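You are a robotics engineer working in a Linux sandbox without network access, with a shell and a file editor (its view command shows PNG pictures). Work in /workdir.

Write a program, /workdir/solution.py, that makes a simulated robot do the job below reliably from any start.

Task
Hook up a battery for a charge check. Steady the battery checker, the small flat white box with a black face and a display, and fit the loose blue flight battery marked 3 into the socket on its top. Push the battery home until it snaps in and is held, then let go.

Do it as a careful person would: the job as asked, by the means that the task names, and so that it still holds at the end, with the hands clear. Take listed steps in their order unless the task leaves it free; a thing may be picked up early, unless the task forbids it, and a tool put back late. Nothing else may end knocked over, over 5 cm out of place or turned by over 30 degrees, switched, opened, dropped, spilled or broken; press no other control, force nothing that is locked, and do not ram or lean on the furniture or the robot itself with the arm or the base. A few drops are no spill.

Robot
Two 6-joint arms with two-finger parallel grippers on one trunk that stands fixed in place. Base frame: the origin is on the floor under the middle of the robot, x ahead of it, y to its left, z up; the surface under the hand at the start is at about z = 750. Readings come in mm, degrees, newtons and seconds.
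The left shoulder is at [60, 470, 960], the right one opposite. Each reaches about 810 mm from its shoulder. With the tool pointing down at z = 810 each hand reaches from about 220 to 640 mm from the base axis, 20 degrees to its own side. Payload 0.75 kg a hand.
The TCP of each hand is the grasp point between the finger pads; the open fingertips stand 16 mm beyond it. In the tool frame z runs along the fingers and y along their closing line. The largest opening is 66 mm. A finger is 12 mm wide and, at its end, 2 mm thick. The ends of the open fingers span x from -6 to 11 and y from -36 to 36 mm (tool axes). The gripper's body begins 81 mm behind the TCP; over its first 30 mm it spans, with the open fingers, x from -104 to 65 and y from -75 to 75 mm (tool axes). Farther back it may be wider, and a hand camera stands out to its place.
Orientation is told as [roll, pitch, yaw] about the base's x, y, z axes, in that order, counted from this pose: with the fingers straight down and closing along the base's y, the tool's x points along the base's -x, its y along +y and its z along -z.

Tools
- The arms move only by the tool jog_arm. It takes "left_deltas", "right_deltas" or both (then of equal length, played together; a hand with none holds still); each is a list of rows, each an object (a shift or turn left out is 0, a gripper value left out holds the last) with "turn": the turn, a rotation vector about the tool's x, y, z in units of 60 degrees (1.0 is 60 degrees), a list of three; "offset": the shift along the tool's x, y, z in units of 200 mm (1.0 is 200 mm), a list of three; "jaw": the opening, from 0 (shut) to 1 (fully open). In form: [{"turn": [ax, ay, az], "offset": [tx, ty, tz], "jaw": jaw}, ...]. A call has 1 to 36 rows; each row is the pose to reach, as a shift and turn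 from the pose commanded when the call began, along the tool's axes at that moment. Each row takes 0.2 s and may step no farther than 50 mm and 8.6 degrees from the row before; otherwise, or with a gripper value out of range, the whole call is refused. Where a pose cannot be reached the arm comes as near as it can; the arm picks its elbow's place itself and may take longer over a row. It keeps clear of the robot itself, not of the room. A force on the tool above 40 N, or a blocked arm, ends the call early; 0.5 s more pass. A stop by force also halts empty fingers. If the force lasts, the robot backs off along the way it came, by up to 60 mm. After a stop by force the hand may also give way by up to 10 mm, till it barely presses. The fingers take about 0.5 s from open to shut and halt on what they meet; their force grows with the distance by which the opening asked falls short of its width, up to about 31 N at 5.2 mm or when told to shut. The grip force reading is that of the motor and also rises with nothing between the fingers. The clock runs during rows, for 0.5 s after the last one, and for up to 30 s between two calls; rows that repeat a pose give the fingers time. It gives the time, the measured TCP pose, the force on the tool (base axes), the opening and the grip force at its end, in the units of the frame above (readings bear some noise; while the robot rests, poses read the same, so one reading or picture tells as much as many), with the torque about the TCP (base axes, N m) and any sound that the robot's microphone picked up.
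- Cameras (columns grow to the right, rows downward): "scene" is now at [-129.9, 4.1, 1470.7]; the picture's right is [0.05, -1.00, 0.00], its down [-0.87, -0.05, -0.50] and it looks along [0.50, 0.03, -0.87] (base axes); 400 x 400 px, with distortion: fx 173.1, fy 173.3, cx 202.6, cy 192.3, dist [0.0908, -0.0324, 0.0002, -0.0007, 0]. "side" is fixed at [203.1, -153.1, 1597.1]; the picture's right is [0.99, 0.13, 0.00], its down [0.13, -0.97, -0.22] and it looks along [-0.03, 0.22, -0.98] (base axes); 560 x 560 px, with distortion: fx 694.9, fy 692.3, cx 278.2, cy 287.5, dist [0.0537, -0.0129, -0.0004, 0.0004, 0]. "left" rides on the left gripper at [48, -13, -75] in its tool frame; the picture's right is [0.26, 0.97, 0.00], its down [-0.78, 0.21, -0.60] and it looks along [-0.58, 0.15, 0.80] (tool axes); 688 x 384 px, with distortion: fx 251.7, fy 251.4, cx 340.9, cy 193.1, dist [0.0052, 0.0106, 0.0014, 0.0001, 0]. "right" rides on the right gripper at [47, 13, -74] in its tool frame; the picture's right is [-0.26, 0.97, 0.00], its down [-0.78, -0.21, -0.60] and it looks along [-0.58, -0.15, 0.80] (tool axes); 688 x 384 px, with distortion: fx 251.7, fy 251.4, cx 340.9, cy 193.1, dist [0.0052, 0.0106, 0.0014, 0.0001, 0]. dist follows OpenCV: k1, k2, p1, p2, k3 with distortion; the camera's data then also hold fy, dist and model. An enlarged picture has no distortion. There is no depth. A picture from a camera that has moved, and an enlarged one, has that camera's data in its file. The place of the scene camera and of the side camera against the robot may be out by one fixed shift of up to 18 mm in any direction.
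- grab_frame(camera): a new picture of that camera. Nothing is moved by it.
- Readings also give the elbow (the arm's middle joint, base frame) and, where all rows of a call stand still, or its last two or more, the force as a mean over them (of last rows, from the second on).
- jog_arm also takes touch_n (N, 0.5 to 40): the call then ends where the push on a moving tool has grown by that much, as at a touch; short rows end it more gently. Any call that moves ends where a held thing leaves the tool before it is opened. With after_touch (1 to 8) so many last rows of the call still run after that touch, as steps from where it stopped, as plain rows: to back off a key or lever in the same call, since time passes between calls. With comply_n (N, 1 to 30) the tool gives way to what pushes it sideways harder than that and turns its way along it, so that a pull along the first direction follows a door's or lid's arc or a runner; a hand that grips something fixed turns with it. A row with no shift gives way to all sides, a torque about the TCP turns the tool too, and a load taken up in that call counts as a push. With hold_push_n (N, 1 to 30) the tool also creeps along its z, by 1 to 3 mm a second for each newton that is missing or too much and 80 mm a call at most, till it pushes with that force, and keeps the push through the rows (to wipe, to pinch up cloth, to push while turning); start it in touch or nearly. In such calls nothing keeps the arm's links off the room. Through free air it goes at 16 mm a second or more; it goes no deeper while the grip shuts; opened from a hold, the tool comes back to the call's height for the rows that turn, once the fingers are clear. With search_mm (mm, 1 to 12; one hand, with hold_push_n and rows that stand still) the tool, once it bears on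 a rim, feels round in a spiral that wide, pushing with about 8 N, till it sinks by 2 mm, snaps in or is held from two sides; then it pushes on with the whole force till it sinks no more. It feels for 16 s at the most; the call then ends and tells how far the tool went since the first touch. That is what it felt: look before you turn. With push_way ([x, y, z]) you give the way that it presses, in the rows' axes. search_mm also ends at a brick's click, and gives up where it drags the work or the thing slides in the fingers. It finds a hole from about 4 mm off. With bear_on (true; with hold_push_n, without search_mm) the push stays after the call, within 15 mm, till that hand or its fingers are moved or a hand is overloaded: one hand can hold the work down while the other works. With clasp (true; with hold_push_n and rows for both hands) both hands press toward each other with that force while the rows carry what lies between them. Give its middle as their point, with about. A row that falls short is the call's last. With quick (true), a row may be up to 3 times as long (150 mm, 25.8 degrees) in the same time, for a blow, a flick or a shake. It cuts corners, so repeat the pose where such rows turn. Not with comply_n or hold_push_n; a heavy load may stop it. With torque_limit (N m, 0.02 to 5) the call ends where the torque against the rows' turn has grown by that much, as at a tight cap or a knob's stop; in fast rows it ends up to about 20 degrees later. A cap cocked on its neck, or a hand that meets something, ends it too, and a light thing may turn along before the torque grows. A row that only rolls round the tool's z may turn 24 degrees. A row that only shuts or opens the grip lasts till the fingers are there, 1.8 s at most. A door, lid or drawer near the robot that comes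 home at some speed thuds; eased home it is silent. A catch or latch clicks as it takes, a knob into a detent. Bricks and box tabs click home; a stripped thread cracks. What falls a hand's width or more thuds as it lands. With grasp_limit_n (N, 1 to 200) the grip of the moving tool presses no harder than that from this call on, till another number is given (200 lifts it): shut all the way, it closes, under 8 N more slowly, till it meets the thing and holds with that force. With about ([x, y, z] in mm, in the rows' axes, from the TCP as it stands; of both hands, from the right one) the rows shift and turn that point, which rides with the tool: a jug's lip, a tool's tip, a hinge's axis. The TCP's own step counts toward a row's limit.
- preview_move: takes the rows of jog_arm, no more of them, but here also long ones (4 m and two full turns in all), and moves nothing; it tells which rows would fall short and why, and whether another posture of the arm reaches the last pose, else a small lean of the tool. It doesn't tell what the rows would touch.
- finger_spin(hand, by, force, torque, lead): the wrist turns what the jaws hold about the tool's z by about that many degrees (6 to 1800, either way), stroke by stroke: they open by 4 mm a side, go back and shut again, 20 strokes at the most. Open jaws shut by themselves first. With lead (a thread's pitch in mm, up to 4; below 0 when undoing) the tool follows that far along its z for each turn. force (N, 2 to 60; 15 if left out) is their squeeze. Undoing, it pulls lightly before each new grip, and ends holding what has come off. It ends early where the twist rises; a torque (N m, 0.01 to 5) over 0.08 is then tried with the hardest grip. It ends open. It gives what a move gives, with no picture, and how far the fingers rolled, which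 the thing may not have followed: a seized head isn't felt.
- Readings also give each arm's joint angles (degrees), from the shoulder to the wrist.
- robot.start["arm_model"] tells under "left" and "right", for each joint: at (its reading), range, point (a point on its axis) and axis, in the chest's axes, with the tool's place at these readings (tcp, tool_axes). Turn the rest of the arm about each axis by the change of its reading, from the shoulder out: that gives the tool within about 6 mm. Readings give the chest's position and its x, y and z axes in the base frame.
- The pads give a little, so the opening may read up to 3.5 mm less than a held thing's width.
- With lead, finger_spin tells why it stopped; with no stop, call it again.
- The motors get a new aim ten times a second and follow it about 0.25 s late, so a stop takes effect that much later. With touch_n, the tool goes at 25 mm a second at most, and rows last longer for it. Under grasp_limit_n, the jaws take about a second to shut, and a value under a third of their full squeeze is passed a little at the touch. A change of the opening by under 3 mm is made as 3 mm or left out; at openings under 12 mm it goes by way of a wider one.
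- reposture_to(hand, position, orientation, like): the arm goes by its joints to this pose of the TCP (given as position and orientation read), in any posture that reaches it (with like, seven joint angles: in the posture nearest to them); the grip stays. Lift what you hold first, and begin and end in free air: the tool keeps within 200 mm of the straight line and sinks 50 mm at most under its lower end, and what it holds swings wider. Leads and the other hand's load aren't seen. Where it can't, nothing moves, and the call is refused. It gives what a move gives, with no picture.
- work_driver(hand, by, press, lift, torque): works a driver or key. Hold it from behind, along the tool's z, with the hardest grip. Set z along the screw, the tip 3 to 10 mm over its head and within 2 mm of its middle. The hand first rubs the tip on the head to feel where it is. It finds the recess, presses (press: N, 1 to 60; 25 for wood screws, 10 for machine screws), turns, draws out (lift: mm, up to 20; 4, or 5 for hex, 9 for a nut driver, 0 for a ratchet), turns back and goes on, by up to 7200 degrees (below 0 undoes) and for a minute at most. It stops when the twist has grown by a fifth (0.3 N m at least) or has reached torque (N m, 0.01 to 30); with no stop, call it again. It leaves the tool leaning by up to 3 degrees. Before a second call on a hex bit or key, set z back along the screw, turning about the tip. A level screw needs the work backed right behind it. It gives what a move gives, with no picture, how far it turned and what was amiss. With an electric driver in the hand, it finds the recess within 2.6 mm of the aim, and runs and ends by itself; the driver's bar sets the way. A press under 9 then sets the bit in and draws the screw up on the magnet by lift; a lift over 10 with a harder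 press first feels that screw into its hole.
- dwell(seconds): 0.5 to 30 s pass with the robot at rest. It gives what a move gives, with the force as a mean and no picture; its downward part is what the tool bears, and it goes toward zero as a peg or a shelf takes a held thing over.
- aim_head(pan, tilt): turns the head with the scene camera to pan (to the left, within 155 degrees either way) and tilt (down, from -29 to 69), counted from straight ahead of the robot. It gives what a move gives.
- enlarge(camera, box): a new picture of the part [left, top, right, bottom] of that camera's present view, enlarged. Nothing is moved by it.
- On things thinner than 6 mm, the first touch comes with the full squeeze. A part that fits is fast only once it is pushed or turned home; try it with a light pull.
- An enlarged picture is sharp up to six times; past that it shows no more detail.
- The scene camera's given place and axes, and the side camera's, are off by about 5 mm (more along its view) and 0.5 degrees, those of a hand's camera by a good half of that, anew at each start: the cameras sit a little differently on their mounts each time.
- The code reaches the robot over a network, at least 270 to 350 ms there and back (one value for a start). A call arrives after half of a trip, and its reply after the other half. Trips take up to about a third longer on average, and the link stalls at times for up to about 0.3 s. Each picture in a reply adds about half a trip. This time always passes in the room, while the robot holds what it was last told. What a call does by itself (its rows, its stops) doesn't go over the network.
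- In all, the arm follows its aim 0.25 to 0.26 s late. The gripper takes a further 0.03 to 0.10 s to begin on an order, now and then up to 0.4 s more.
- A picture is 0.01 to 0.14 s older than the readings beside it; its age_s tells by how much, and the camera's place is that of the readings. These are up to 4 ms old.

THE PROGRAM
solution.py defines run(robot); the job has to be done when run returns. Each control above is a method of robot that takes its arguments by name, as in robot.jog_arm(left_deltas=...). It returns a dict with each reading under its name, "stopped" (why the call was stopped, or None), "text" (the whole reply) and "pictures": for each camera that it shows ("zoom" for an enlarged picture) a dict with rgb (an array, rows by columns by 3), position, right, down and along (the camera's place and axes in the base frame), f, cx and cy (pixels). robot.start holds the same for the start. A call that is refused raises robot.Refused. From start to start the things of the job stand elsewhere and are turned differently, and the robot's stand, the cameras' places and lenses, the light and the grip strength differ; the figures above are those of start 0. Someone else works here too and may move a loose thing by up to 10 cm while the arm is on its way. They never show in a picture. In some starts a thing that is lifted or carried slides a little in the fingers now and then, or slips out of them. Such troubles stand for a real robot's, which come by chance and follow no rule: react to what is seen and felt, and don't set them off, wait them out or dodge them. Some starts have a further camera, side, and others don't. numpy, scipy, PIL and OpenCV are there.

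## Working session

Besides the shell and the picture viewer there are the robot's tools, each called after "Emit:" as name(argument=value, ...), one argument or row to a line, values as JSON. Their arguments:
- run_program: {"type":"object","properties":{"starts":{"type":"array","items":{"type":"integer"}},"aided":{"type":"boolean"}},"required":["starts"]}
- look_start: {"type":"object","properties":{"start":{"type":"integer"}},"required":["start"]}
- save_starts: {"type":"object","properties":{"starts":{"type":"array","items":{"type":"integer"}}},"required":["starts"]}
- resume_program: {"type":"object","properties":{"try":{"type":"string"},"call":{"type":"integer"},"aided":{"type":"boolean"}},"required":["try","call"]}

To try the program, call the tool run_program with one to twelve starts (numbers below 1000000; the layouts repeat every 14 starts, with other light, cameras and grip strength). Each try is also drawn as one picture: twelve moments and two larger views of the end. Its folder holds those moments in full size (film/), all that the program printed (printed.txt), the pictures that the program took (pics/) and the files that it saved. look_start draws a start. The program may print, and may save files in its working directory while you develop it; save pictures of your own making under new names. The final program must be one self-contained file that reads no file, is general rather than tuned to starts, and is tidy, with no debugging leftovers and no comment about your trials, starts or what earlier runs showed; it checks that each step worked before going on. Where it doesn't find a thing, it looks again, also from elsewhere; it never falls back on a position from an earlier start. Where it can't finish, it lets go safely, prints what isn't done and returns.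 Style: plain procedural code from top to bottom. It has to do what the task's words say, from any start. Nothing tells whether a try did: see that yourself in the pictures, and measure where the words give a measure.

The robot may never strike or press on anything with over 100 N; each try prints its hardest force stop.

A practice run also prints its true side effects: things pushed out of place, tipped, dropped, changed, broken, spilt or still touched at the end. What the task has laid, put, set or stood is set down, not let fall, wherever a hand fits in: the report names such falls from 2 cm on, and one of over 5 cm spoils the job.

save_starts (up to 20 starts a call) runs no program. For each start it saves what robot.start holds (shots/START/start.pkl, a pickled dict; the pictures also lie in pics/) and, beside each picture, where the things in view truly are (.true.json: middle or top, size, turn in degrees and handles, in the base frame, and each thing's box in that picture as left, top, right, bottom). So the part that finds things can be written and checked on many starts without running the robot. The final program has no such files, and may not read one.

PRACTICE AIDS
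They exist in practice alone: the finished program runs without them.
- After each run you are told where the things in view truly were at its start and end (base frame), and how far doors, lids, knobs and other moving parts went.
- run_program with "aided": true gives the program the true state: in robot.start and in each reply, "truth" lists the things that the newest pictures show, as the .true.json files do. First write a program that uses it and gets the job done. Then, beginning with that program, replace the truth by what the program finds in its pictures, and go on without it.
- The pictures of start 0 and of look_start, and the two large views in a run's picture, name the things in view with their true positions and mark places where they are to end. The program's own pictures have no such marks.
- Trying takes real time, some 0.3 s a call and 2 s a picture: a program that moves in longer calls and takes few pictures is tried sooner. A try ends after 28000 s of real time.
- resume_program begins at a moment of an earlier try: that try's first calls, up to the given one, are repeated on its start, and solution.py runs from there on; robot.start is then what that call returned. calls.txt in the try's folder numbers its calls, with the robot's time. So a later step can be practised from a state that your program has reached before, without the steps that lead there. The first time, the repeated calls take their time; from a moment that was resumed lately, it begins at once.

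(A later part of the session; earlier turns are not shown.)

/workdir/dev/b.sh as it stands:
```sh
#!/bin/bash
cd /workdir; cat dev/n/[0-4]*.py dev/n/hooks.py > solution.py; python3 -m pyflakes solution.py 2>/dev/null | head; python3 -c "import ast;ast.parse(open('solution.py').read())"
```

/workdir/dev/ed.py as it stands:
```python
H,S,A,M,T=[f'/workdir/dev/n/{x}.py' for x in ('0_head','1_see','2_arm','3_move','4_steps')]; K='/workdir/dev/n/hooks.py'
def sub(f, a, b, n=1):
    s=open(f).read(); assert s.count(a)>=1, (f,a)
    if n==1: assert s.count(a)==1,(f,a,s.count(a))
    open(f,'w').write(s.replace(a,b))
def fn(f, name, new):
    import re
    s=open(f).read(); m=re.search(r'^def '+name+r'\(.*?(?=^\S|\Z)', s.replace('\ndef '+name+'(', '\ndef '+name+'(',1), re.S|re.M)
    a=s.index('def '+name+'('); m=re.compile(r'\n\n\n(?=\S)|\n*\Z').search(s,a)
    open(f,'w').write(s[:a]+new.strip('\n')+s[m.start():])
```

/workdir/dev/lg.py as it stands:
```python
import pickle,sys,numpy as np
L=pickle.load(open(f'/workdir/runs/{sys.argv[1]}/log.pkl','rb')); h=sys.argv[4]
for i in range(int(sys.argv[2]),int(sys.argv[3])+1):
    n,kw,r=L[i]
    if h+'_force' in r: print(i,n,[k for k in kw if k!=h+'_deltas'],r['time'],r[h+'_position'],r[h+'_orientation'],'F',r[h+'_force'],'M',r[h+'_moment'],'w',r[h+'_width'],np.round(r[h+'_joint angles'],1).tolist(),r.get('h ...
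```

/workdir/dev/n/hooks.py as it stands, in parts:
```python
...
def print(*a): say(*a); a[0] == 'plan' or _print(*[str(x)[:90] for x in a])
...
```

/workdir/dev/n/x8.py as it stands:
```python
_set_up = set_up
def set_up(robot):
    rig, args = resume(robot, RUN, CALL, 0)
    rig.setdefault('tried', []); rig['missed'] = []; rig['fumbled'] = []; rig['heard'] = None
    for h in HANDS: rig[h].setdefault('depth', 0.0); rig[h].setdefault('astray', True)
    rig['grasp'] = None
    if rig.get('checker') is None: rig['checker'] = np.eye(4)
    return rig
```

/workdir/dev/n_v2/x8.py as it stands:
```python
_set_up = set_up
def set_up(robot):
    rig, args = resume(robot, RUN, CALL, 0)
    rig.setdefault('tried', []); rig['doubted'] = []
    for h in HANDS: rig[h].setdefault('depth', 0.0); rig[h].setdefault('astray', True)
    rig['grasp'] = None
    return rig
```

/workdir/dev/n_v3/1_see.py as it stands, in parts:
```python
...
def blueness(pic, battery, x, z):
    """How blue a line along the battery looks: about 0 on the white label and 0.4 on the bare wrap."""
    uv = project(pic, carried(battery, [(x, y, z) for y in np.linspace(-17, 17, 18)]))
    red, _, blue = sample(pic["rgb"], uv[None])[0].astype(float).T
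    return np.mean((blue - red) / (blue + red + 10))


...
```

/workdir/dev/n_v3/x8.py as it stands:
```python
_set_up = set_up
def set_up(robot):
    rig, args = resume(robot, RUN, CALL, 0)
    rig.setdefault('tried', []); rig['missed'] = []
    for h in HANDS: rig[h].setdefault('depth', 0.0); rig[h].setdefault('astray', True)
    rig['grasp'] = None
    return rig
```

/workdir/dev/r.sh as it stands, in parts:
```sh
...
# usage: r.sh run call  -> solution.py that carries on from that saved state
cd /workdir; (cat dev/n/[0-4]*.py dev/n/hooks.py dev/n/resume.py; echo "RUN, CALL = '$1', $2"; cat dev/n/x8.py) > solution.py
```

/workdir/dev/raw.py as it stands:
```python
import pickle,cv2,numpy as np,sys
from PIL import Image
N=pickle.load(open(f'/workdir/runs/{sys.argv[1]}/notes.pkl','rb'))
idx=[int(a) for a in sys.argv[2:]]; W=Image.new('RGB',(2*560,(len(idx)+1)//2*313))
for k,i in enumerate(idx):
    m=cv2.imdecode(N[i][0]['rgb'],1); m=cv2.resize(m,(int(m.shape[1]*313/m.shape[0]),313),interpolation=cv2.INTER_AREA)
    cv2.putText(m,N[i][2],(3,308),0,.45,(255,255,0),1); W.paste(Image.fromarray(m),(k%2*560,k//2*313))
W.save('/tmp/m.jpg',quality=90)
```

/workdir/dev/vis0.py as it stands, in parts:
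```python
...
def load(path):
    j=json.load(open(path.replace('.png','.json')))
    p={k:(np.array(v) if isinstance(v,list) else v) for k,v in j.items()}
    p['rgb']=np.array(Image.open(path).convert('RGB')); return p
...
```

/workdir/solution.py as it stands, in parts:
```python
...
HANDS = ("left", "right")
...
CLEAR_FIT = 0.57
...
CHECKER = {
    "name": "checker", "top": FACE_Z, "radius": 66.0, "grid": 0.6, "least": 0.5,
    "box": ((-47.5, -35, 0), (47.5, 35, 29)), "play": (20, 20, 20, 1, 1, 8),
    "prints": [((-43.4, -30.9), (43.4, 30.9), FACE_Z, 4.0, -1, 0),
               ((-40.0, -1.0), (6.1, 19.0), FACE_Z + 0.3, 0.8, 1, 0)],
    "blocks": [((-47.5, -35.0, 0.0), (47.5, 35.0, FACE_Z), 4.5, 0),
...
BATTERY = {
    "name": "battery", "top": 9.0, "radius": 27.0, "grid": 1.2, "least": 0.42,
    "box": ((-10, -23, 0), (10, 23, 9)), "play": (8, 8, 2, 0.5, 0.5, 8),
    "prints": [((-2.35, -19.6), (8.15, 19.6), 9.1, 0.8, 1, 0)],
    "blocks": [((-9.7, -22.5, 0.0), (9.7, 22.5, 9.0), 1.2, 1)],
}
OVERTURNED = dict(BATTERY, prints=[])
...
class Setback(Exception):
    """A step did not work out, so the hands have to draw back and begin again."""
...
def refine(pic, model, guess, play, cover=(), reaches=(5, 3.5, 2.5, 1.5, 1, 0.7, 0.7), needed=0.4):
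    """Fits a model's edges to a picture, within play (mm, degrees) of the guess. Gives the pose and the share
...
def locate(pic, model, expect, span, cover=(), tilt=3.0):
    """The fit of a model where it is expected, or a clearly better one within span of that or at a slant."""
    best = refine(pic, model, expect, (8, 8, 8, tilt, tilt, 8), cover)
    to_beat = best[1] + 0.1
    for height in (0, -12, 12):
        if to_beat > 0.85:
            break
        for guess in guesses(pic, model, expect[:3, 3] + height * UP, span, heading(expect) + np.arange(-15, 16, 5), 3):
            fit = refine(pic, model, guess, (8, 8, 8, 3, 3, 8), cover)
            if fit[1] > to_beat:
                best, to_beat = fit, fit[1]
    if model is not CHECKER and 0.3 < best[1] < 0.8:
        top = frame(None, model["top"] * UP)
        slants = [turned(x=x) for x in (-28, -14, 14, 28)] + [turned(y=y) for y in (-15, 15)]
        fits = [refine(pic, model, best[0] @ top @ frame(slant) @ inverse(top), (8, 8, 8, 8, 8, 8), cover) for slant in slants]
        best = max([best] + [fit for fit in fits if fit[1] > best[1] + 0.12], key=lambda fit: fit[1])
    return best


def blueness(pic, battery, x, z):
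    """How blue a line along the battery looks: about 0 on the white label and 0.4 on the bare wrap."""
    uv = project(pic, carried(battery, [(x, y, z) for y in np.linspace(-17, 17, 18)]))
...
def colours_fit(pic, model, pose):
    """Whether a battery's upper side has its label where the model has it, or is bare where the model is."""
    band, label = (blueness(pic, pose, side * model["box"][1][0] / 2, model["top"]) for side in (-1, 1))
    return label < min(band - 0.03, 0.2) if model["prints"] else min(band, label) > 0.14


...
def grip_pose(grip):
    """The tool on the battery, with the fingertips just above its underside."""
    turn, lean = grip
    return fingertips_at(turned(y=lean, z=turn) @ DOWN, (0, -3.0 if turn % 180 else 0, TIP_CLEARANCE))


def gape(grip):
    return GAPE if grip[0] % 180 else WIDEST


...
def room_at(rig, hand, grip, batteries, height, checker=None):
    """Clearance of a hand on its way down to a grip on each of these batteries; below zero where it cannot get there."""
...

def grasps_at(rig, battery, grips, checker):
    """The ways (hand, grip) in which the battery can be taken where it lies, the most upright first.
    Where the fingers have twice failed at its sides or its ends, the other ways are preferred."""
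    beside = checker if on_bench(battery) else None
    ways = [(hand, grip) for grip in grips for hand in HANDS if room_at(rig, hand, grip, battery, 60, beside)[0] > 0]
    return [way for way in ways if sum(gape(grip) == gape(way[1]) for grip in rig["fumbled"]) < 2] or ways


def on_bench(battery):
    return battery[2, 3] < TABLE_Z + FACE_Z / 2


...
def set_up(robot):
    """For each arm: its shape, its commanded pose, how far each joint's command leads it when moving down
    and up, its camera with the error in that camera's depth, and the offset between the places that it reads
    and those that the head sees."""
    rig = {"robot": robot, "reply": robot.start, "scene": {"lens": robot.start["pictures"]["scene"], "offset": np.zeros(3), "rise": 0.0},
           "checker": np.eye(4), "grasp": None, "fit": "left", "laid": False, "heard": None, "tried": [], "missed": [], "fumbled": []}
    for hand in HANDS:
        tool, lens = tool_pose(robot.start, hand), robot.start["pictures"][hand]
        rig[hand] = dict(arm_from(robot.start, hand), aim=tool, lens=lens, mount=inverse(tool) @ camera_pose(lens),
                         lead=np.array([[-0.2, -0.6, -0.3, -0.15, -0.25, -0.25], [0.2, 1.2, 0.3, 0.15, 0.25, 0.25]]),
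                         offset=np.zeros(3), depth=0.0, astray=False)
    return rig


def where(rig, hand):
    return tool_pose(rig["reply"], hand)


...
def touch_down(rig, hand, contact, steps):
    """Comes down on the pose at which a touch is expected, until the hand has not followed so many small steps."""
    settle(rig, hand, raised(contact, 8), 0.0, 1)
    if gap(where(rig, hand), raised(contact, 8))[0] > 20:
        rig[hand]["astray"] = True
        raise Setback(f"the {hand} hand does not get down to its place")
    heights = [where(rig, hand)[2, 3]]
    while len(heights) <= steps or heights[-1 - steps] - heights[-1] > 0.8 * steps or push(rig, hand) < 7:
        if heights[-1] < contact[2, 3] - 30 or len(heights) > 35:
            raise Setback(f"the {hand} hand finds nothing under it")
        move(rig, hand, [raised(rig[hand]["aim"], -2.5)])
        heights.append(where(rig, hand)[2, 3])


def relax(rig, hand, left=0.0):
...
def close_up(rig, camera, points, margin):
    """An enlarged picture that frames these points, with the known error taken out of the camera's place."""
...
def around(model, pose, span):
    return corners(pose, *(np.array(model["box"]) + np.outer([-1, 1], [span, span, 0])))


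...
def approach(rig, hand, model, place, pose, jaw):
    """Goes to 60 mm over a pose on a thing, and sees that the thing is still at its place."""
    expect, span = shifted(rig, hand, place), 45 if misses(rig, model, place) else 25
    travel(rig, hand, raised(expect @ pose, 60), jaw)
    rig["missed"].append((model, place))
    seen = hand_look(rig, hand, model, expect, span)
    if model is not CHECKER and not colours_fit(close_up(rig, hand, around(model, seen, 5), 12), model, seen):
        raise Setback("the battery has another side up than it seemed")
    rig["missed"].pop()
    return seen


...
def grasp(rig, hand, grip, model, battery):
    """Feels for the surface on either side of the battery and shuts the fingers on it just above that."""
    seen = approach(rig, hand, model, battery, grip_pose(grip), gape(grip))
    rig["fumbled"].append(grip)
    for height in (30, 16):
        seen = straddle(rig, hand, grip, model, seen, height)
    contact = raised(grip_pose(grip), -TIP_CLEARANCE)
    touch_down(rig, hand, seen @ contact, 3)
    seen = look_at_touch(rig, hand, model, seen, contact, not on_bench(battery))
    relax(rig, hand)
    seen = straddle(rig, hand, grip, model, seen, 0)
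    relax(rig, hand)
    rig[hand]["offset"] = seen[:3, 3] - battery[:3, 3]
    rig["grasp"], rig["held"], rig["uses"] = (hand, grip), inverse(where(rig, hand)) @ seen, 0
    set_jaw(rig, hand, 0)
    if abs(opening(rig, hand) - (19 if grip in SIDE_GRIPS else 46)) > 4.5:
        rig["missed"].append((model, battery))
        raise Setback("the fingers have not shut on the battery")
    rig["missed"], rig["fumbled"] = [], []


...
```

Emit:
resume_program(
  try="032_start61",
  call=91,
)

```text
start 61: the program ran to its end; ended at 2500 s after 978 calls; force stops 0; side effects: none; picture: runs/034_start61/film.png
truly, at the start (base frame, mm): battery checker middle [277.0, -29.0, 764.0], turned -74.0 degrees; white remote elevator stick middle [515.0, 180.0, 803.0], turned to 0.0 degrees (shut 0.0, open 22.0); white remote right steering trim button middle [496.0, 180.0, 786.0], slid to -0.0 (shut 0.0, open 1.0); white remote flight mode switch middle [490.0, 226.0, 787.0], slid to 4.0 (shut 0.0, open 8.0); white remote throttle stick middle [502.0, 269.0, 802.0], turned to -0.0 degrees (shut 0.0, open 32.0); white remote aileron gimbal middle [515.0, 180.0, 786.0], turned to 0.0 degrees (shut -22.0, open 22.0); white remote power button middle [508.0, 226.0, 786.0], slid to -0.0 (shut 0.0, open 1.0); white remote light button middle [499.0, 249.0, 786.0], slid to -0.0 (shut 0.0, open 1.0); remote control middle [488.0, 224.0, 768.0], turned -85.0 degrees; white remote rudder gimbal middle [508.0, 270.0, 786.0], turned to 0.0 degrees (shut -22.0, open 22.0); number 3 flight battery middle [300.0, 50.0, 754.0], turned -90.0 degrees; bench scale tare button middle [474.0, -205.0, 769.0], slid to -0.0 (shut 0.0, open 2.0); bench scale middle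 [560.0, -150.0, 759.0], turned -90.0 degrees; starboard sport plane propeller middle [717.0, 128.0, 796.0], turned to -0.0 degrees (shut 0.0, open 360.0); balsa sheet middle [540.0, -380.0, 753.0], turned -96.0 degrees; port sport plane propeller middle [711.0, 0.0, 796.0], turned to -0.0 degrees (shut 0.0, open 360.0)
truly, at the end (base frame, mm): battery checker middle [276.0, -25.0, 764.0], turned -75.0 degrees; white remote throttle stick middle [502.0, 269.0, 802.0], turned to -0.0 degrees (shut 0.0, open 32.0); white remote right turning trim button middle [489.0, 258.0, 786.0], slid to -0.0 (shut 0.0, open 1.0); white remote flight mode switch middle [490.0, 226.0, 787.0], slid to 4.0 (shut 0.0, open 8.0); white remote light button middle [499.0, 249.0, 786.0], slid to -0.0 (shut 0.0, open 1.0); white remote rudder gimbal middle [508.0, 270.0, 786.0], turned to 0.0 degrees (shut -22.0, open 22.0); bench scale tare button middle [474.0, -205.0, 769.0], slid to -0.0 (shut 0.0, open 2.0); remote control middle [488.0, 224.0, 768.0], turned -85.0 degrees; white remote power button middle [508.0, 226.0, 786.0], slid to -0.0 (shut 0.0, open 1.0); white remote left steering trim button middle [495.0, 193.0, 786.0], slid to -0.0 (shut 0.0, open 1.0); white remote right steering trim button middle [496.0, 180.0, 786.0], slid to -0.0 (shut 0.0, open 1.0); white remote elevator stick middle [515.0, 180.0, 803.0], turned to 0.0 degrees (shut 0.0, open 22.0); white remote aileron gimbal middle [515.0, 180.0, 786.0], turned to 0.0 degrees (shut -22.0, open 22.0); number 3 flight battery middle [281.0, -53.0, 775.0], turned -74.0 degrees; balsa sheet middle [540.0, -380.0, 753.0], turned -96.0 degrees; bench scale middle [560.0, -150.0, 759.0], turned -90.0 degrees
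truly, parts that move: white remote elevator stick turns from 0 (shut) to 22 (open) degrees: 0 at the start, 0 to 0 on the way, 0 at the end; white remote right steering trim button slides from 0 (shut) to 1 (open) mm: -0 at the start, -0 to -0 on the way, -0 at the end; white remote flight mode switch slides from 0 (shut) to 8 (open) mm: 4 at the start, 4 to 4 on the way, 4 at the end; white remote throttle stick turns from 0 (shut) to 32 (open) degrees: -0 at the start, -0 to -0 on the way, -0 at the end; white remote aileron gimbal turns from -22 (shut) to 22 (open) degrees: 0 at the start, 0 to 0 on the way, 0 at the end; white remote power button slides from 0 (shut) to 1 (open) mm: -0 at the start, -0 to -0 on the way, -0 at the end; white remote light button slides from 0 (shut) to 1 (open) mm: -0 at the start, -0 to -0 on the way, -0 at the end; white remote rudder gimbal turns from -22 (shut) to 22 (open) degrees: 0 at the start, 0 to 0 on the way, 0 at the end
Setback: the right hand has come to rest on something else
Setback: the battery has another side up than it seemed
Setback: the battery has another side up than it seemed
Setback: the right camera does not find the battery where it was
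Setback: the right camera does not find the battery where it was
Setback: the battery has another side up than it seemed
Setback: the battery has another side up than it seemed
Setback: the battery has another side up than it seemed
Setback: the battery has another side up than it seemed
Setback: the battery has another side up than it seemed
Setback: the battery has another side up than it seemed
Setback: the battery has another side up than it seemed
Setback: the right hand finds nothing under it
Setback: the right hand does not get down to its place
The battery is home and held, and the display shows its charge.
cpu 903
```

```bash
cd /workdir; grep -E "^--|Setb|touch|long| (left|right) B" runs/034_start61/trace.txt | awk '!/raise_to|carry_on|draw_back/' | sed -E 's/ +/ /g' | cut -c1-110 | awk '/^[0-9]/{if(p++>0)next} !/^[0-9]/{p=0} {print}' | sed -n 1,90p
```

```text
-- turn_over c12
-- grasp c12 right (0, 18)
12 c14 t191 right B0.96 [ 436. -125.8 749.2] [ 0.3 0.6 -43.4] tip [-3.9 -3.7 55.7]
touch right [13.8 13.5 13.4 13.3] Fz [14 17 18 21]
15 c25 t207 right B0.94 [ 433.9 -126.4 748. ] [ 1.9 2. -43.1] tip [ 1.5 2.9 15.8]
Setback: the right hand has come to rest on something else
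-- slide_clear c45
29 c47 t248 right B0.88 [ 431.3 -123.1 756.1] [ 0.4 0.5 -42.2] tip [ 0.6 -2.9 55. ]
touch right [ 9. 6.5 3.7 1. -1.2 -4.1 -4.8 -5. -5.3 -5.3] Fz [ 5 6 5 5 6 5 8 10 15 17]
-- turn_over c82
-- grasp c82 right (0, 18)
43 c85 t316 right B1.00 [ 396.7 -123. 753. ] [ -1.4 -0.4 139. ] tip [-2.5 0.3 52.6]
touch right [ 8.3 5.7 1.4 0. -2.8 -3.2 -3.3 -3.6] Fz [ 5 4 5 5 5 9 11 14]
46 c99 t334 right B1.00 [ 391.1 -123.8 753. ] [ -3.8 1.2 139. ] tip [-0.2 -0.3 -1. ]
-- set_down c110 ('right', (0, 18)) ('right', (0, 38))
long travel right 41
touch right [ 7.8 5.7 3.1 1. -1.4 -4.4 -4.9 -5.3 -5.4] Fz [ 6 6 6 6 6 6 9 12 14]
-- turn_over c142
-- grasp c142 right (0, 38)
60 c144 t422 right B1.00 [ 340.8 -139.3 747.1] [ 0.9 0. -105.4] tip [-18.9 -10.2 67.3]
touch right [ 7.5 4.7 2.8 0.3 0.3 0.3 -0.1] Fz [ 7 8 7 9 15 24 24]
64 c159 t441 right B0.95 [ 331.5 -140.5 741.6] [ 1.5 -2.4 -104.6] tip [-2.3 2.7 4.2]
-- set_down c172 ('right', (0, -47)) ('right', (0, 0))
long travel right 37
touch right [ 7.2 4.8 2. -0.8 -2.9 -3.6 -3.9 -4.6] Fz [ 8 8 8 8 8 11 14 16]
-- turn_over c202
-- grasp c202 right (0, 0)
long travel right 37
79 c205 t532 right B0.94 [ 343.7 -153.1 745.2] [ 1.9 -13.9 -168.5] tip [25. 21.6 49.9]
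Setback: the battery has another side up than it seemed
long travel right 37
-- turn_over c223
-- grasp c223 right (0, 0)
long travel right 37
90 c226 t580 right B0.94 [ 343.7 -153.2 745.5] [ 0.2 -13.7 -168.3] tip [24.6 17.9 51. ]
Setback: the battery has another side up than it seemed
long travel right 37
-- turn_over c253
-- grasp c253 right (0, 18)
long travel right 33
110 c256 t645 right B0.45 [ 336. -145.1 756. ] [ -0. -0.4 -166.9] tip [ 0.4 29.2 50.3]
Setback: the right camera does not find the battery where it was
long travel right 33
-- turn_over c281
-- grasp c281 right (0, 18)
long travel right 33
131 c284 t705 right B0.51 [ 335.5 -142.5 757.4] [ -0.2 -0.2 -167. ] tip [ 0.9 31.1 49.5]
Setback: the right camera does not find the battery where it was
long travel right 33
-- grasp c309 right (-90, 0)
152 c311 t762 right B0.56 [ 349. -155.9 717.4] [-0.6 21. 11.3] tip [-44.4 -23.4 72.8]
Setback: the battery has another side up than it seemed
-- grasp c337 right (-90, 0)
172 c339 t819 right B0.56 [ 348.7 -155.6 718.5] [-0.1 21.2 11.5] tip [-43.3 -22.9 71.9]
Setback: the battery has another side up than it seemed
long travel left 39
201 c378 t897 left B0.41 [316.9 -36.5 735.5] [-0.5 0.1 22.2] tip [ 59.2 100.5 163.6]
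long travel left 43
205 c384 t929 left B0.20 [319.3 -55.7 735.2] [-0.1 0. 22.2] tip [ 42.3 90.1 162.5]
long travel right 39
211 c394 t985 right B0.10 [308.7 24.3 750.4] [ 0.2 0. 25.1] tip [ -21.6 -104.7 148.7]
long travel right 39
-- turn_over c400
-- grasp c400 right (0, 0)
long travel right 35
216 c403 t1024 right B0.87 [ 350.7 -152.3 749.5] [ 0.3 3.5 -167.8] tip [-6.2 2.2 50.6]
Setback: the battery has another side up than it seemed
long travel right 35
long travel left 39
245 c442 t1106 left B0.39 [317.2 -35.7 735.9] [ 0.2 0.2 21.8] tip [ 57.9 103.3 162.3]
long travel left 43
249 c448 t1136 left B0.20 [319.2 -56.1 734.9] [-0. -0. 22.2] tip [ 42.3 91. 162.4]
long travel right 39
255 c458 t1190 right B0.21 [ 354. -157. 734.7] [ -0.1 0. -13.1] tip [-37. 71.5 164.1]
long travel right 39
-- turn_over c464
-- grasp c464 right (0, 0)
long travel right 35
260 c467 t1229 right B0.90 [ 351. -151.8 748.9] [ 0.3 6.3 -167.9] tip [-7.1 2.2 50.9]
Setback: the battery has another side up than it seemed
long travel right 35
long travel left 39
289 c506 t1310 left B0.41 [319.5 -30.7 746.9] [-0.1 -0.8 22.6] tip [ 57.2 97.6 150.1]
long travel left 43
293 c512 t1340 left B0.00 [316.6 -49. 750.3] [-0. 0. 22.3] tip [ 42.4 83. 146.8]
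long travel right 39
299 c522 t1394 right B0.16 [ 355.1 -142. 765.3] [ 0.2 0.1 169.1] tip [ 32.5 -57.6 133.3]
long travel right 39
-- turn_over c528
-- grasp c528 right (0, 0)
```

```bash
cd /workdir; python3 dev/raw.py 034_start61 77 79 216 260 110 152; sed -n '/-- draw_back c1[89]/,/-- grasp c202/p' runs/034_start61/trace.txt | cut -c1-100
```

```text
-- draw_back c188
-- carry_on c190
67 c191 t502 scene C0.86 [285.7 -27.6 748.8] [  0.7  -0.3 -73.3]
68 c192 t502 scene C0.75 [284.7 -27.6 750. ] [  0.5  -0.2 -73.3]
69 c193 t502 scene B0.28 [249.6  -9.6 750. ] [   0.     0.  -161.3]
70 c194 t502 scene B0.00 [244.2 -12.2 750. ] [-0.  -0.  18.7]
71 c195 t502 scene B0.00 [475.3 155.7 750. ] [  0.   -0.  -88.4]
72 c196 t502 scene B0.44 [ 356.3 -158.4  749.9] [-0.  -0.  12.9]
73 c197 t502 scene B0.44 [ 356.3 -158.4  749.9] [-0.  -0.  12.9]
74 c198 t502 scene B0.28 [249.5  -9.4 750. ] [   0.     0.  -161.3]
75 c199 t502 scene B0.20 [252.8 -20.3 750. ] [   0.     0.  -161.2]
76 c200 t502 scene B0.14 [ 337.4 -139.4  750. ] [ 0.   0.  67.1]
77 c201 t502 scene B0.27 [ 333.  -142.9  750.1] [ -0.   -0.  -84.5]
78 c202 t502 scene B0.99 [ 354.5 -158.6  750.1] [  -0.   -0. -167.]
-- turn_over c202
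-- grasp c202 right (0, 0)
```

View /tmp/m.jpg

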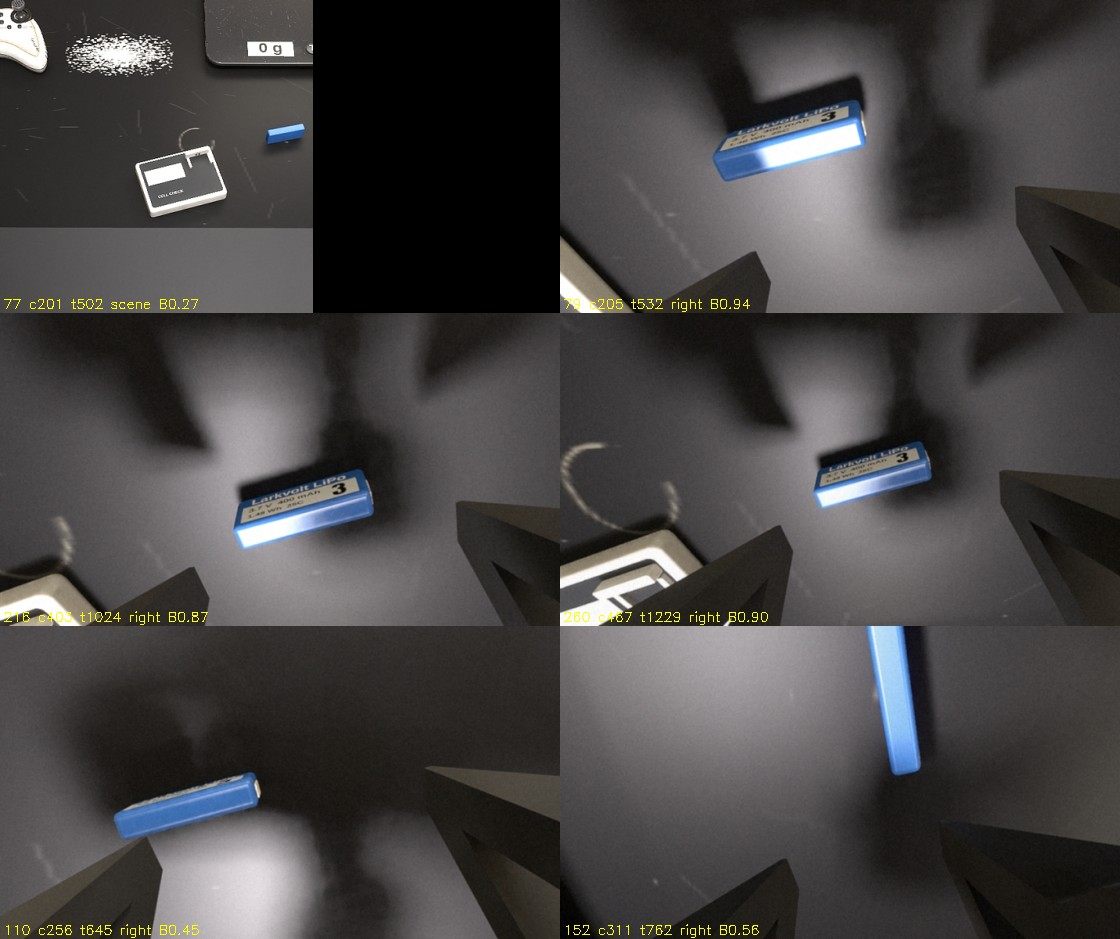

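```bash
cd /workdir; cat > /tmp/b.py <<'E'
import sys,pickle,glob
exec(''.join(open(f).read() for f in sorted(glob.glob('dev/n/[0-4]*.py'))))
for d in sorted(glob.glob('runs/03[0-3]*')):
    N=pickle.load(open(d+'/notes.pkl','rb')); out=[]
    for pic,fits,text,rep in N:
        if 'scene' in text or list(fits)!=['B'] or fits['B'][1]<0.55 or fits['B'][3]<25: continue
        pic=dict(pic,rgb=cv2.imdecode(pic['rgb'],1)); p=fits['B'][0]
        out.append(f"{text.split()[0]}:{fits['B'][1]:.2f}/{blueness(pic,p,5,9):.2f}/{blueness(pic,p,-5,9):.2f}")
    print(d[5:],*out[:6])
E
python3 /tmp/b.py; sed -n '/-- grasp c528/,$p' runs/034_start61/trace.txt | grep -E "^--|Setb|touch" | awk '!/raise_to|carry_on|draw_back/' | sed -E 's/ +/ /g' | cut -c1-170 | tail -22
```

```text
030_start36 4:0.99/-0.02/0.14
030_start40 5:0.65/-0.01/0.07
030_start41 4:0.76/-0.02/0.00
030_start43 5:0.98/-0.06/0.16
030_start44 4:0.88/-0.01/0.06
030_start46 5:0.74/-0.00/0.01
031_start47 4:1.00/-0.05/0.21 17:0.74/-0.00/0.00 37:0.65/-0.07/0.13
031_start49 4:0.84/-0.06/0.09 11:0.88/-0.07/0.10 26:0.84/-0.07/0.17 38:1.00/-0.05/0.08
031_start51 4:0.86/-0.02/0.15 19:0.75/-0.01/0.03 51:0.93/-0.06/0.15
031_start53 4:0.96/-0.09/0.16 26:0.67/-0.05/0.15 34:0.67/-0.05/0.16 43:0.60/-0.06/0.15 47:0.55/-0.08/0.17 52:0.69/-0.04/0.13
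032_start56 4:0.71/-0.00/-0.00 31:0.97/0.00/0.19
032_start57 5:0.63/-0.01/0.01
032_start59 4:0.99/-0.00/0.19
032_start61 4:0.91/-0.05/0.10 17:0.93/-0.00/0.04 26:0.65/0.32/0.32 38:0.62/0.34/0.34 50:0.61/0.34/0.34 68:0.97/0.27/0.21
032_start62 4:0.99/-0.04/0.12
032_start63 4:0.62/-0.04/-0.02
032_start66 5:1.00/-0.09/0.13
032_start67 4:0.73/-0.01/0.00
033_start61 12:0.96/0.27/0.21 28:0.85/0.31/0.30 41:1.00/0.20/0.15 57:0.81/0.10/0.14 70:0.97/-0.07/0.17 80:0.94/-0.08/0.20
-- grasp c720 right (0, 0)
touch right [ 8.6 6.2 3.2 -0.1 -1. -1.1 -1.2] Fz [ 6 5 6 6 10 15 18]
-- set_down c750 ('right', (0, -47)) ('right', (0, 0))
touch right [ 6.5 4.2 1.4 0.1 -3.8 -5.8 -7.5 -7.4 -7.5 -7.4 -7.4 -7.4 -7.2 -7.2 -7.2 -7.2 -7.2 -7.3 -7.3 -7.3 -7.3 -7.4 -7.4 -7.5 -7.5 -7.5 -7.6 -7.6 -7.7 -7.7 -7.7 -7.7 
Setback: the right hand finds nothing under it
-- set_down c797 ('right', (0, 0))
touch right [] Fz []
Setback: the right hand does not get down to its place
-- set_down c806 ('right', (0, 0)) ('right', (-90, 0))
touch right [10.1 8.3 5.8 3.4 -0.1 -2.5 -4. -4.8 -5.1 -5.2] Fz [ 4 5 5 5 5 5 5 8 13 16]
-- turn_over c840
-- grasp c840 right (0, 0)
touch right [ 8.5 5.7 2.8 0.1 0. -0.1 -0.2] Fz [ 5 6 5 6 10 17 21]
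-- set_down c868 ('right', (0, 40)) ('right', (0, 0))
touch right [ 7.7 5.7 3.6 0.6 -2.2 -4.9 -7.1 -9.8 -12.1 -14.7 -17.1 -18.8 -19.2 -19.4] Fz [ 8 7 7 8 7 8 8 8 8 8 8 10 12 17]
-- grasp c899 right (-90, 0)
touch right [ 7.7 5.3 2.4 0.1 -0.2 -0.2 -0.2] Fz [ 6 5 6 5 11 16 21]
-- steady c927 left
touch left [8.4 5.2 2.5 2.2 1.9 1.9 1.6] Fz [ 6 6 7 8 10 10 13]
-- bring_over c943
-- lay c945
-- push_home c956
```

```bash
cd /workdir; python3 dev/lg.py 034_start61 752 800 right | cut -c1-170 | awk 'NR<12 || NR%5==0'; python3 - <<'E'
import pickle
L=pickle.load(open('runs/034_start61/log.pkl','rb'))
print([ (i,l) for i in range(750,806) for l in L[i][2]['text'].split('\n') if not any(l.startswith(k) for k in ('time','left_','right_','chest','head'))][:6])
E
python3 dev/raw.py 032_start63 4 5 6 7; cp /tmp/m.jpg /tmp/m1.jpg
```

```text
752 jog_arm [] 2104.6 [292.9, -146.8, 799.3] [1.0, -47.2, 14.5] F [2.3, 3.8, 5.3] M [0.06, 0.43, 0.1] w 45.0 [72.0, 24.1, 0.0, 132.2, -99.5, 38.1, 148.2] 
753 jog_arm [] 2106.7 [291.8, -150.8, 794.6] [0.8, -46.7, 13.8] F [1.2, 2.3, 4.0] M [0.04, 0.18, 0.16] w 45.0 [72.0, 24.7, 0.0, 132.4, -98.9, 38.2, 148.7] 
754 jog_arm [] 2108.7 [292.3, -152.5, 784.8] [-0.2, -46.9, 14.9] F [-1.2, -7.2, 7.6] M [0.02, 0.42, 0.07] w 45.0 [72.0, 26.7, 0.0, 132.4, -101.2, 38.9, 151.0] 
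755 jog_arm [] 2109.9 [292.1, -152.3, 782.5] [-0.3, -46.9, 15.2] F [-1.6, -7.4, 6.9] M [0.05, 0.47, 0.11] w 45.0 [72.0, 27.1, 0.0, 132.3, -101.8, 38.9, 151.5] 
756 jog_arm [] 2111.2 [291.8, -152.4, 779.7] [-0.3, -46.9, 15.1] F [-2.6, -7.8, 8.1] M [0.03, 0.47, 0.11] w 45.0 [72.0, 27.7, 0.0, 132.3, -102.4, 39.0, 152.3] 
757 jog_arm [] 2112.4 [292.1, -152.3, 778.4] [-0.3, -46.9, 15.1] F [-1.7, -6.6, 7.0] M [0.02, 0.46, 0.1] w 45.0 [72.0, 28.0, 0.0, 132.2, -102.7, 39.1, 152.8] 
758 jog_arm [] 2113.7 [291.7, -152.7, 774.5] [-0.4, -46.9, 15.2] F [-1.0, -8.7, 7.2] M [0.04, 0.46, 0.08] w 45.0 [72.1, 28.7, 0.0, 132.2, -103.4, 39.2, 153.6] 
759 jog_arm [] 2114.9 [291.9, -152.3, 772.5] [-0.5, -46.8, 15.4] F [-2.4, -9.5, 7.4] M [0.01, 0.44, 0.05] w 45.0 [72.0, 29.1, 0.0, 132.0, -103.8, 39.2, 153.9] 
760 jog_arm [] 2116.2 [292.1, -152.6, 770.8] [-0.4, -46.9, 15.1] F [-1.5, -7.1, 7.1] M [0.01, 0.45, 0.1] w 45.0 [72.0, 29.5, 0.0, 131.9, -104.1, 39.3, 154.5] 
761 jog_arm [] 2117.4 [292.2, -152.2, 770.9] [-0.4, -46.9, 15.1] F [-1.5, -7.2, 6.7] M [0.03, 0.44, 0.06] w 45.0 [72.1, 29.5, 0.0, 131.9, -104.1, 39.3, 154.5] 
762 jog_arm [] 2118.6 [292.2, -151.7, 770.8] [-0.3, -46.9, 15.1] F [-1.8, -4.9, 6.8] M [0.02, 0.38, 0.04] w 45.0 [72.1, 29.5, 0.0, 131.8, -104.1, 39.3, 154.5] 
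766 jog_arm [] 2123.6 [292.4, -151.4, 771.1] [-0.3, -47.0, 15.1] F [-0.3, -2.7, 4.8] M [0.04, 0.28, 0.03] w 45.0 [72.1, 29.6, 0.0, 131.7, -104.1, 39.4, 154.5] 
771 jog_arm [] 2129.9 [292.6, -151.0, 771.0] [-0.3, -47.1, 15.1] F [-0.1, -2.2, 4.4] M [0.01, 0.18, 0.05] w 45.0 [72.1, 29.6, 0.0, 131.6, -104.1, 39.5, 154.5] 
776 jog_arm [] 2136.1 [292.6, -151.0, 770.9] [-0.3, -47.1, 15.1] F [0.5, -1.4, 3.2] M [-0.03, 0.1, -0.04] w 45.0 [72.1, 29.7, 0.0, 131.6, -104.1, 39.5, 154.5] 
781 jog_arm [] 2142.3 [292.7, -151.0, 770.7] [-0.4, -47.1, 15.2] F [-1.1, -1.0, 2.3] M [0.0, 0.07, 0.01] w 45.0 [72.1, 29.7, 0.0, 131.6, -104.1, 39.5, 154.5] 
786 jog_arm [] 2148.9 [292.8, -150.4, 770.6] [-0.4, -47.1, 15.1] F [0.2, -3.2, 3.8] M [0.05, 0.13, 0.06] w 45.0 [72.1, 29.8, 0.0, 131.5, -104.1, 39.5, 154.5] 
791 jog_arm [] 2159.6 [289.7, -155.4, 895.3] [-5.0, -43.9, 19.1] F [-0.9, -1.5, -11.0] M [0.27, 0.15, 0.3] w 45.0 [71.9, 5.9, 0.0, 129.4, -66.8, 41.0, 106.4] 
800 jog_arm [] 2179.5 [344.1, -146.2, 997.1] [-4.6, 3.7, 0.2] F [-4.3, -3.3, -7.6] M [0.22, -0.32, -0.01] w 45.0 [48.9, 18.8, 0.0, 76.8, -0.3, 90.4, 48.5] 
[(750, '2.96 times; it has an f, cx and cy of its own'), (751, "right joints allow a turn about the tool's z of: [30.0, -30.0]"), (752, "right joints allow a turn about the tool's z of: [20.0, -20.0]"), (753, "right joints allow a turn about the tool's z of: [20.0, -20.0]"), (754, "right joints allow a turn about the tool's z of: [20.0, -20.0]"), (755, "right joints allow a turn about the tool's z of: [20.0, -20.0]")]
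```

View /tmp/m1.jpg

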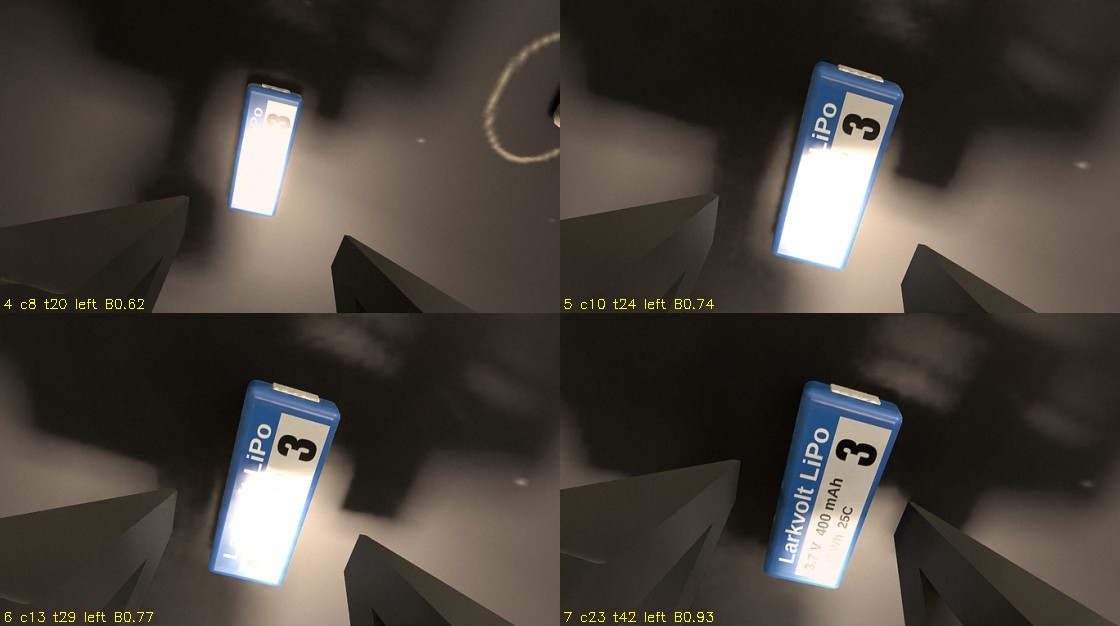

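```bash
cd /workdir; cat > /tmp/e.py <<'E'
exec(open('dev/ed.py').read())
sub(T,'''    if model is not CHECKER and not colours_fit(close_up(rig, hand, around(model, seen, 5), 12), model, seen):
        raise Setback("the battery has another side up than it seemed")
''','''    if model is BATTERY and blueness(close_up(rig, hand, around(model, seen, 5), 12), seen, 5, model["top"]) > 0.16:
        raise Setback("the battery does not lie label up")
''')
sub(S,'''    """The fit of a model where it is expected, or a clearly better one within span of that or at a slant."""''',
'''    """The fit of a model where it is expected, or a clearly better one within span of that or at a slant.
    Where glare washes out the battery's label, its outline has to do."""''')
sub(S,'''key=lambda fit: fit[1])
    return best
''','''key=lambda fit: fit[1])
    if model is BATTERY and 0.3 < best[1] < CLEAR_FIT:
        pose, score = refine(pic, OVERTURNED, best[0], (8, 8, 8, 3, 3, 8), cover)
        best = (pose, 0.75 * score) if 0.75 * score > best[1] else best
    return best
''')
sub(M,'''            raise Setback(f"the {hand} hand finds nothing under it")
''','''            raise Setback(f"the {hand} hand finds nothing under it")
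        if len(heights) > steps + 5 and heights[-6 - steps] - heights[-1] < 2:
            rig[hand]["aim"], rig[hand]["astray"] = where(rig, hand), True
            raise Setback(f"the {hand} arm goes no lower")
''')
fn(A,'grasps_at','''
def grasps_at(rig, battery, grips, checker):
    """The ways (hand, grip) in which the battery can be taken where it lies, the most upright first.
    A way that has failed twice is left out while there are others, as are the sides or ends after three failures."""
    beside, failed = checker if on_bench(battery) else None, rig["failed"]
    ways = [(hand, grip) for grip in grips for hand in HANDS if room_at(rig, hand, grip, battery, 60, beside)[0] > 0]
    fresh = [way for way in ways if failed.count(way) < 2]
    return [way for way in fresh if sum(gape(grip) == gape(way[1]) for _, grip in failed) < 3] or fresh or ways
''')
sub(T,'''    seen = approach(rig, hand, model, battery, grip_pose(grip), gape(grip))
    rig["fumbled"].append(grip)
''','''    rig["failed"].append((hand, grip))
    seen = approach(rig, hand, model, battery, grip_pose(grip), gape(grip))
    rig["fumbled"] = True
''')
sub(T,'rig["missed"], rig["fumbled"] = [], []','rig["missed"], rig["failed"], rig["fumbled"] = [], [], False')
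sub(T,'''    rig["fumbled"] = []
''','''    rig["failed"], rig["fumbled"] = [], False
''')
sub(M,'"fumbled": []','"failed": [], "fumbled": False')
sub('dev/n/x8.py',"rig['fumbled'] = []","rig['fumbled'] = False; rig['failed'] = []")
E
python3 /tmp/e.py; dev/b.sh; python3 -m py_compile solution.py
```

```text
(no output)
```

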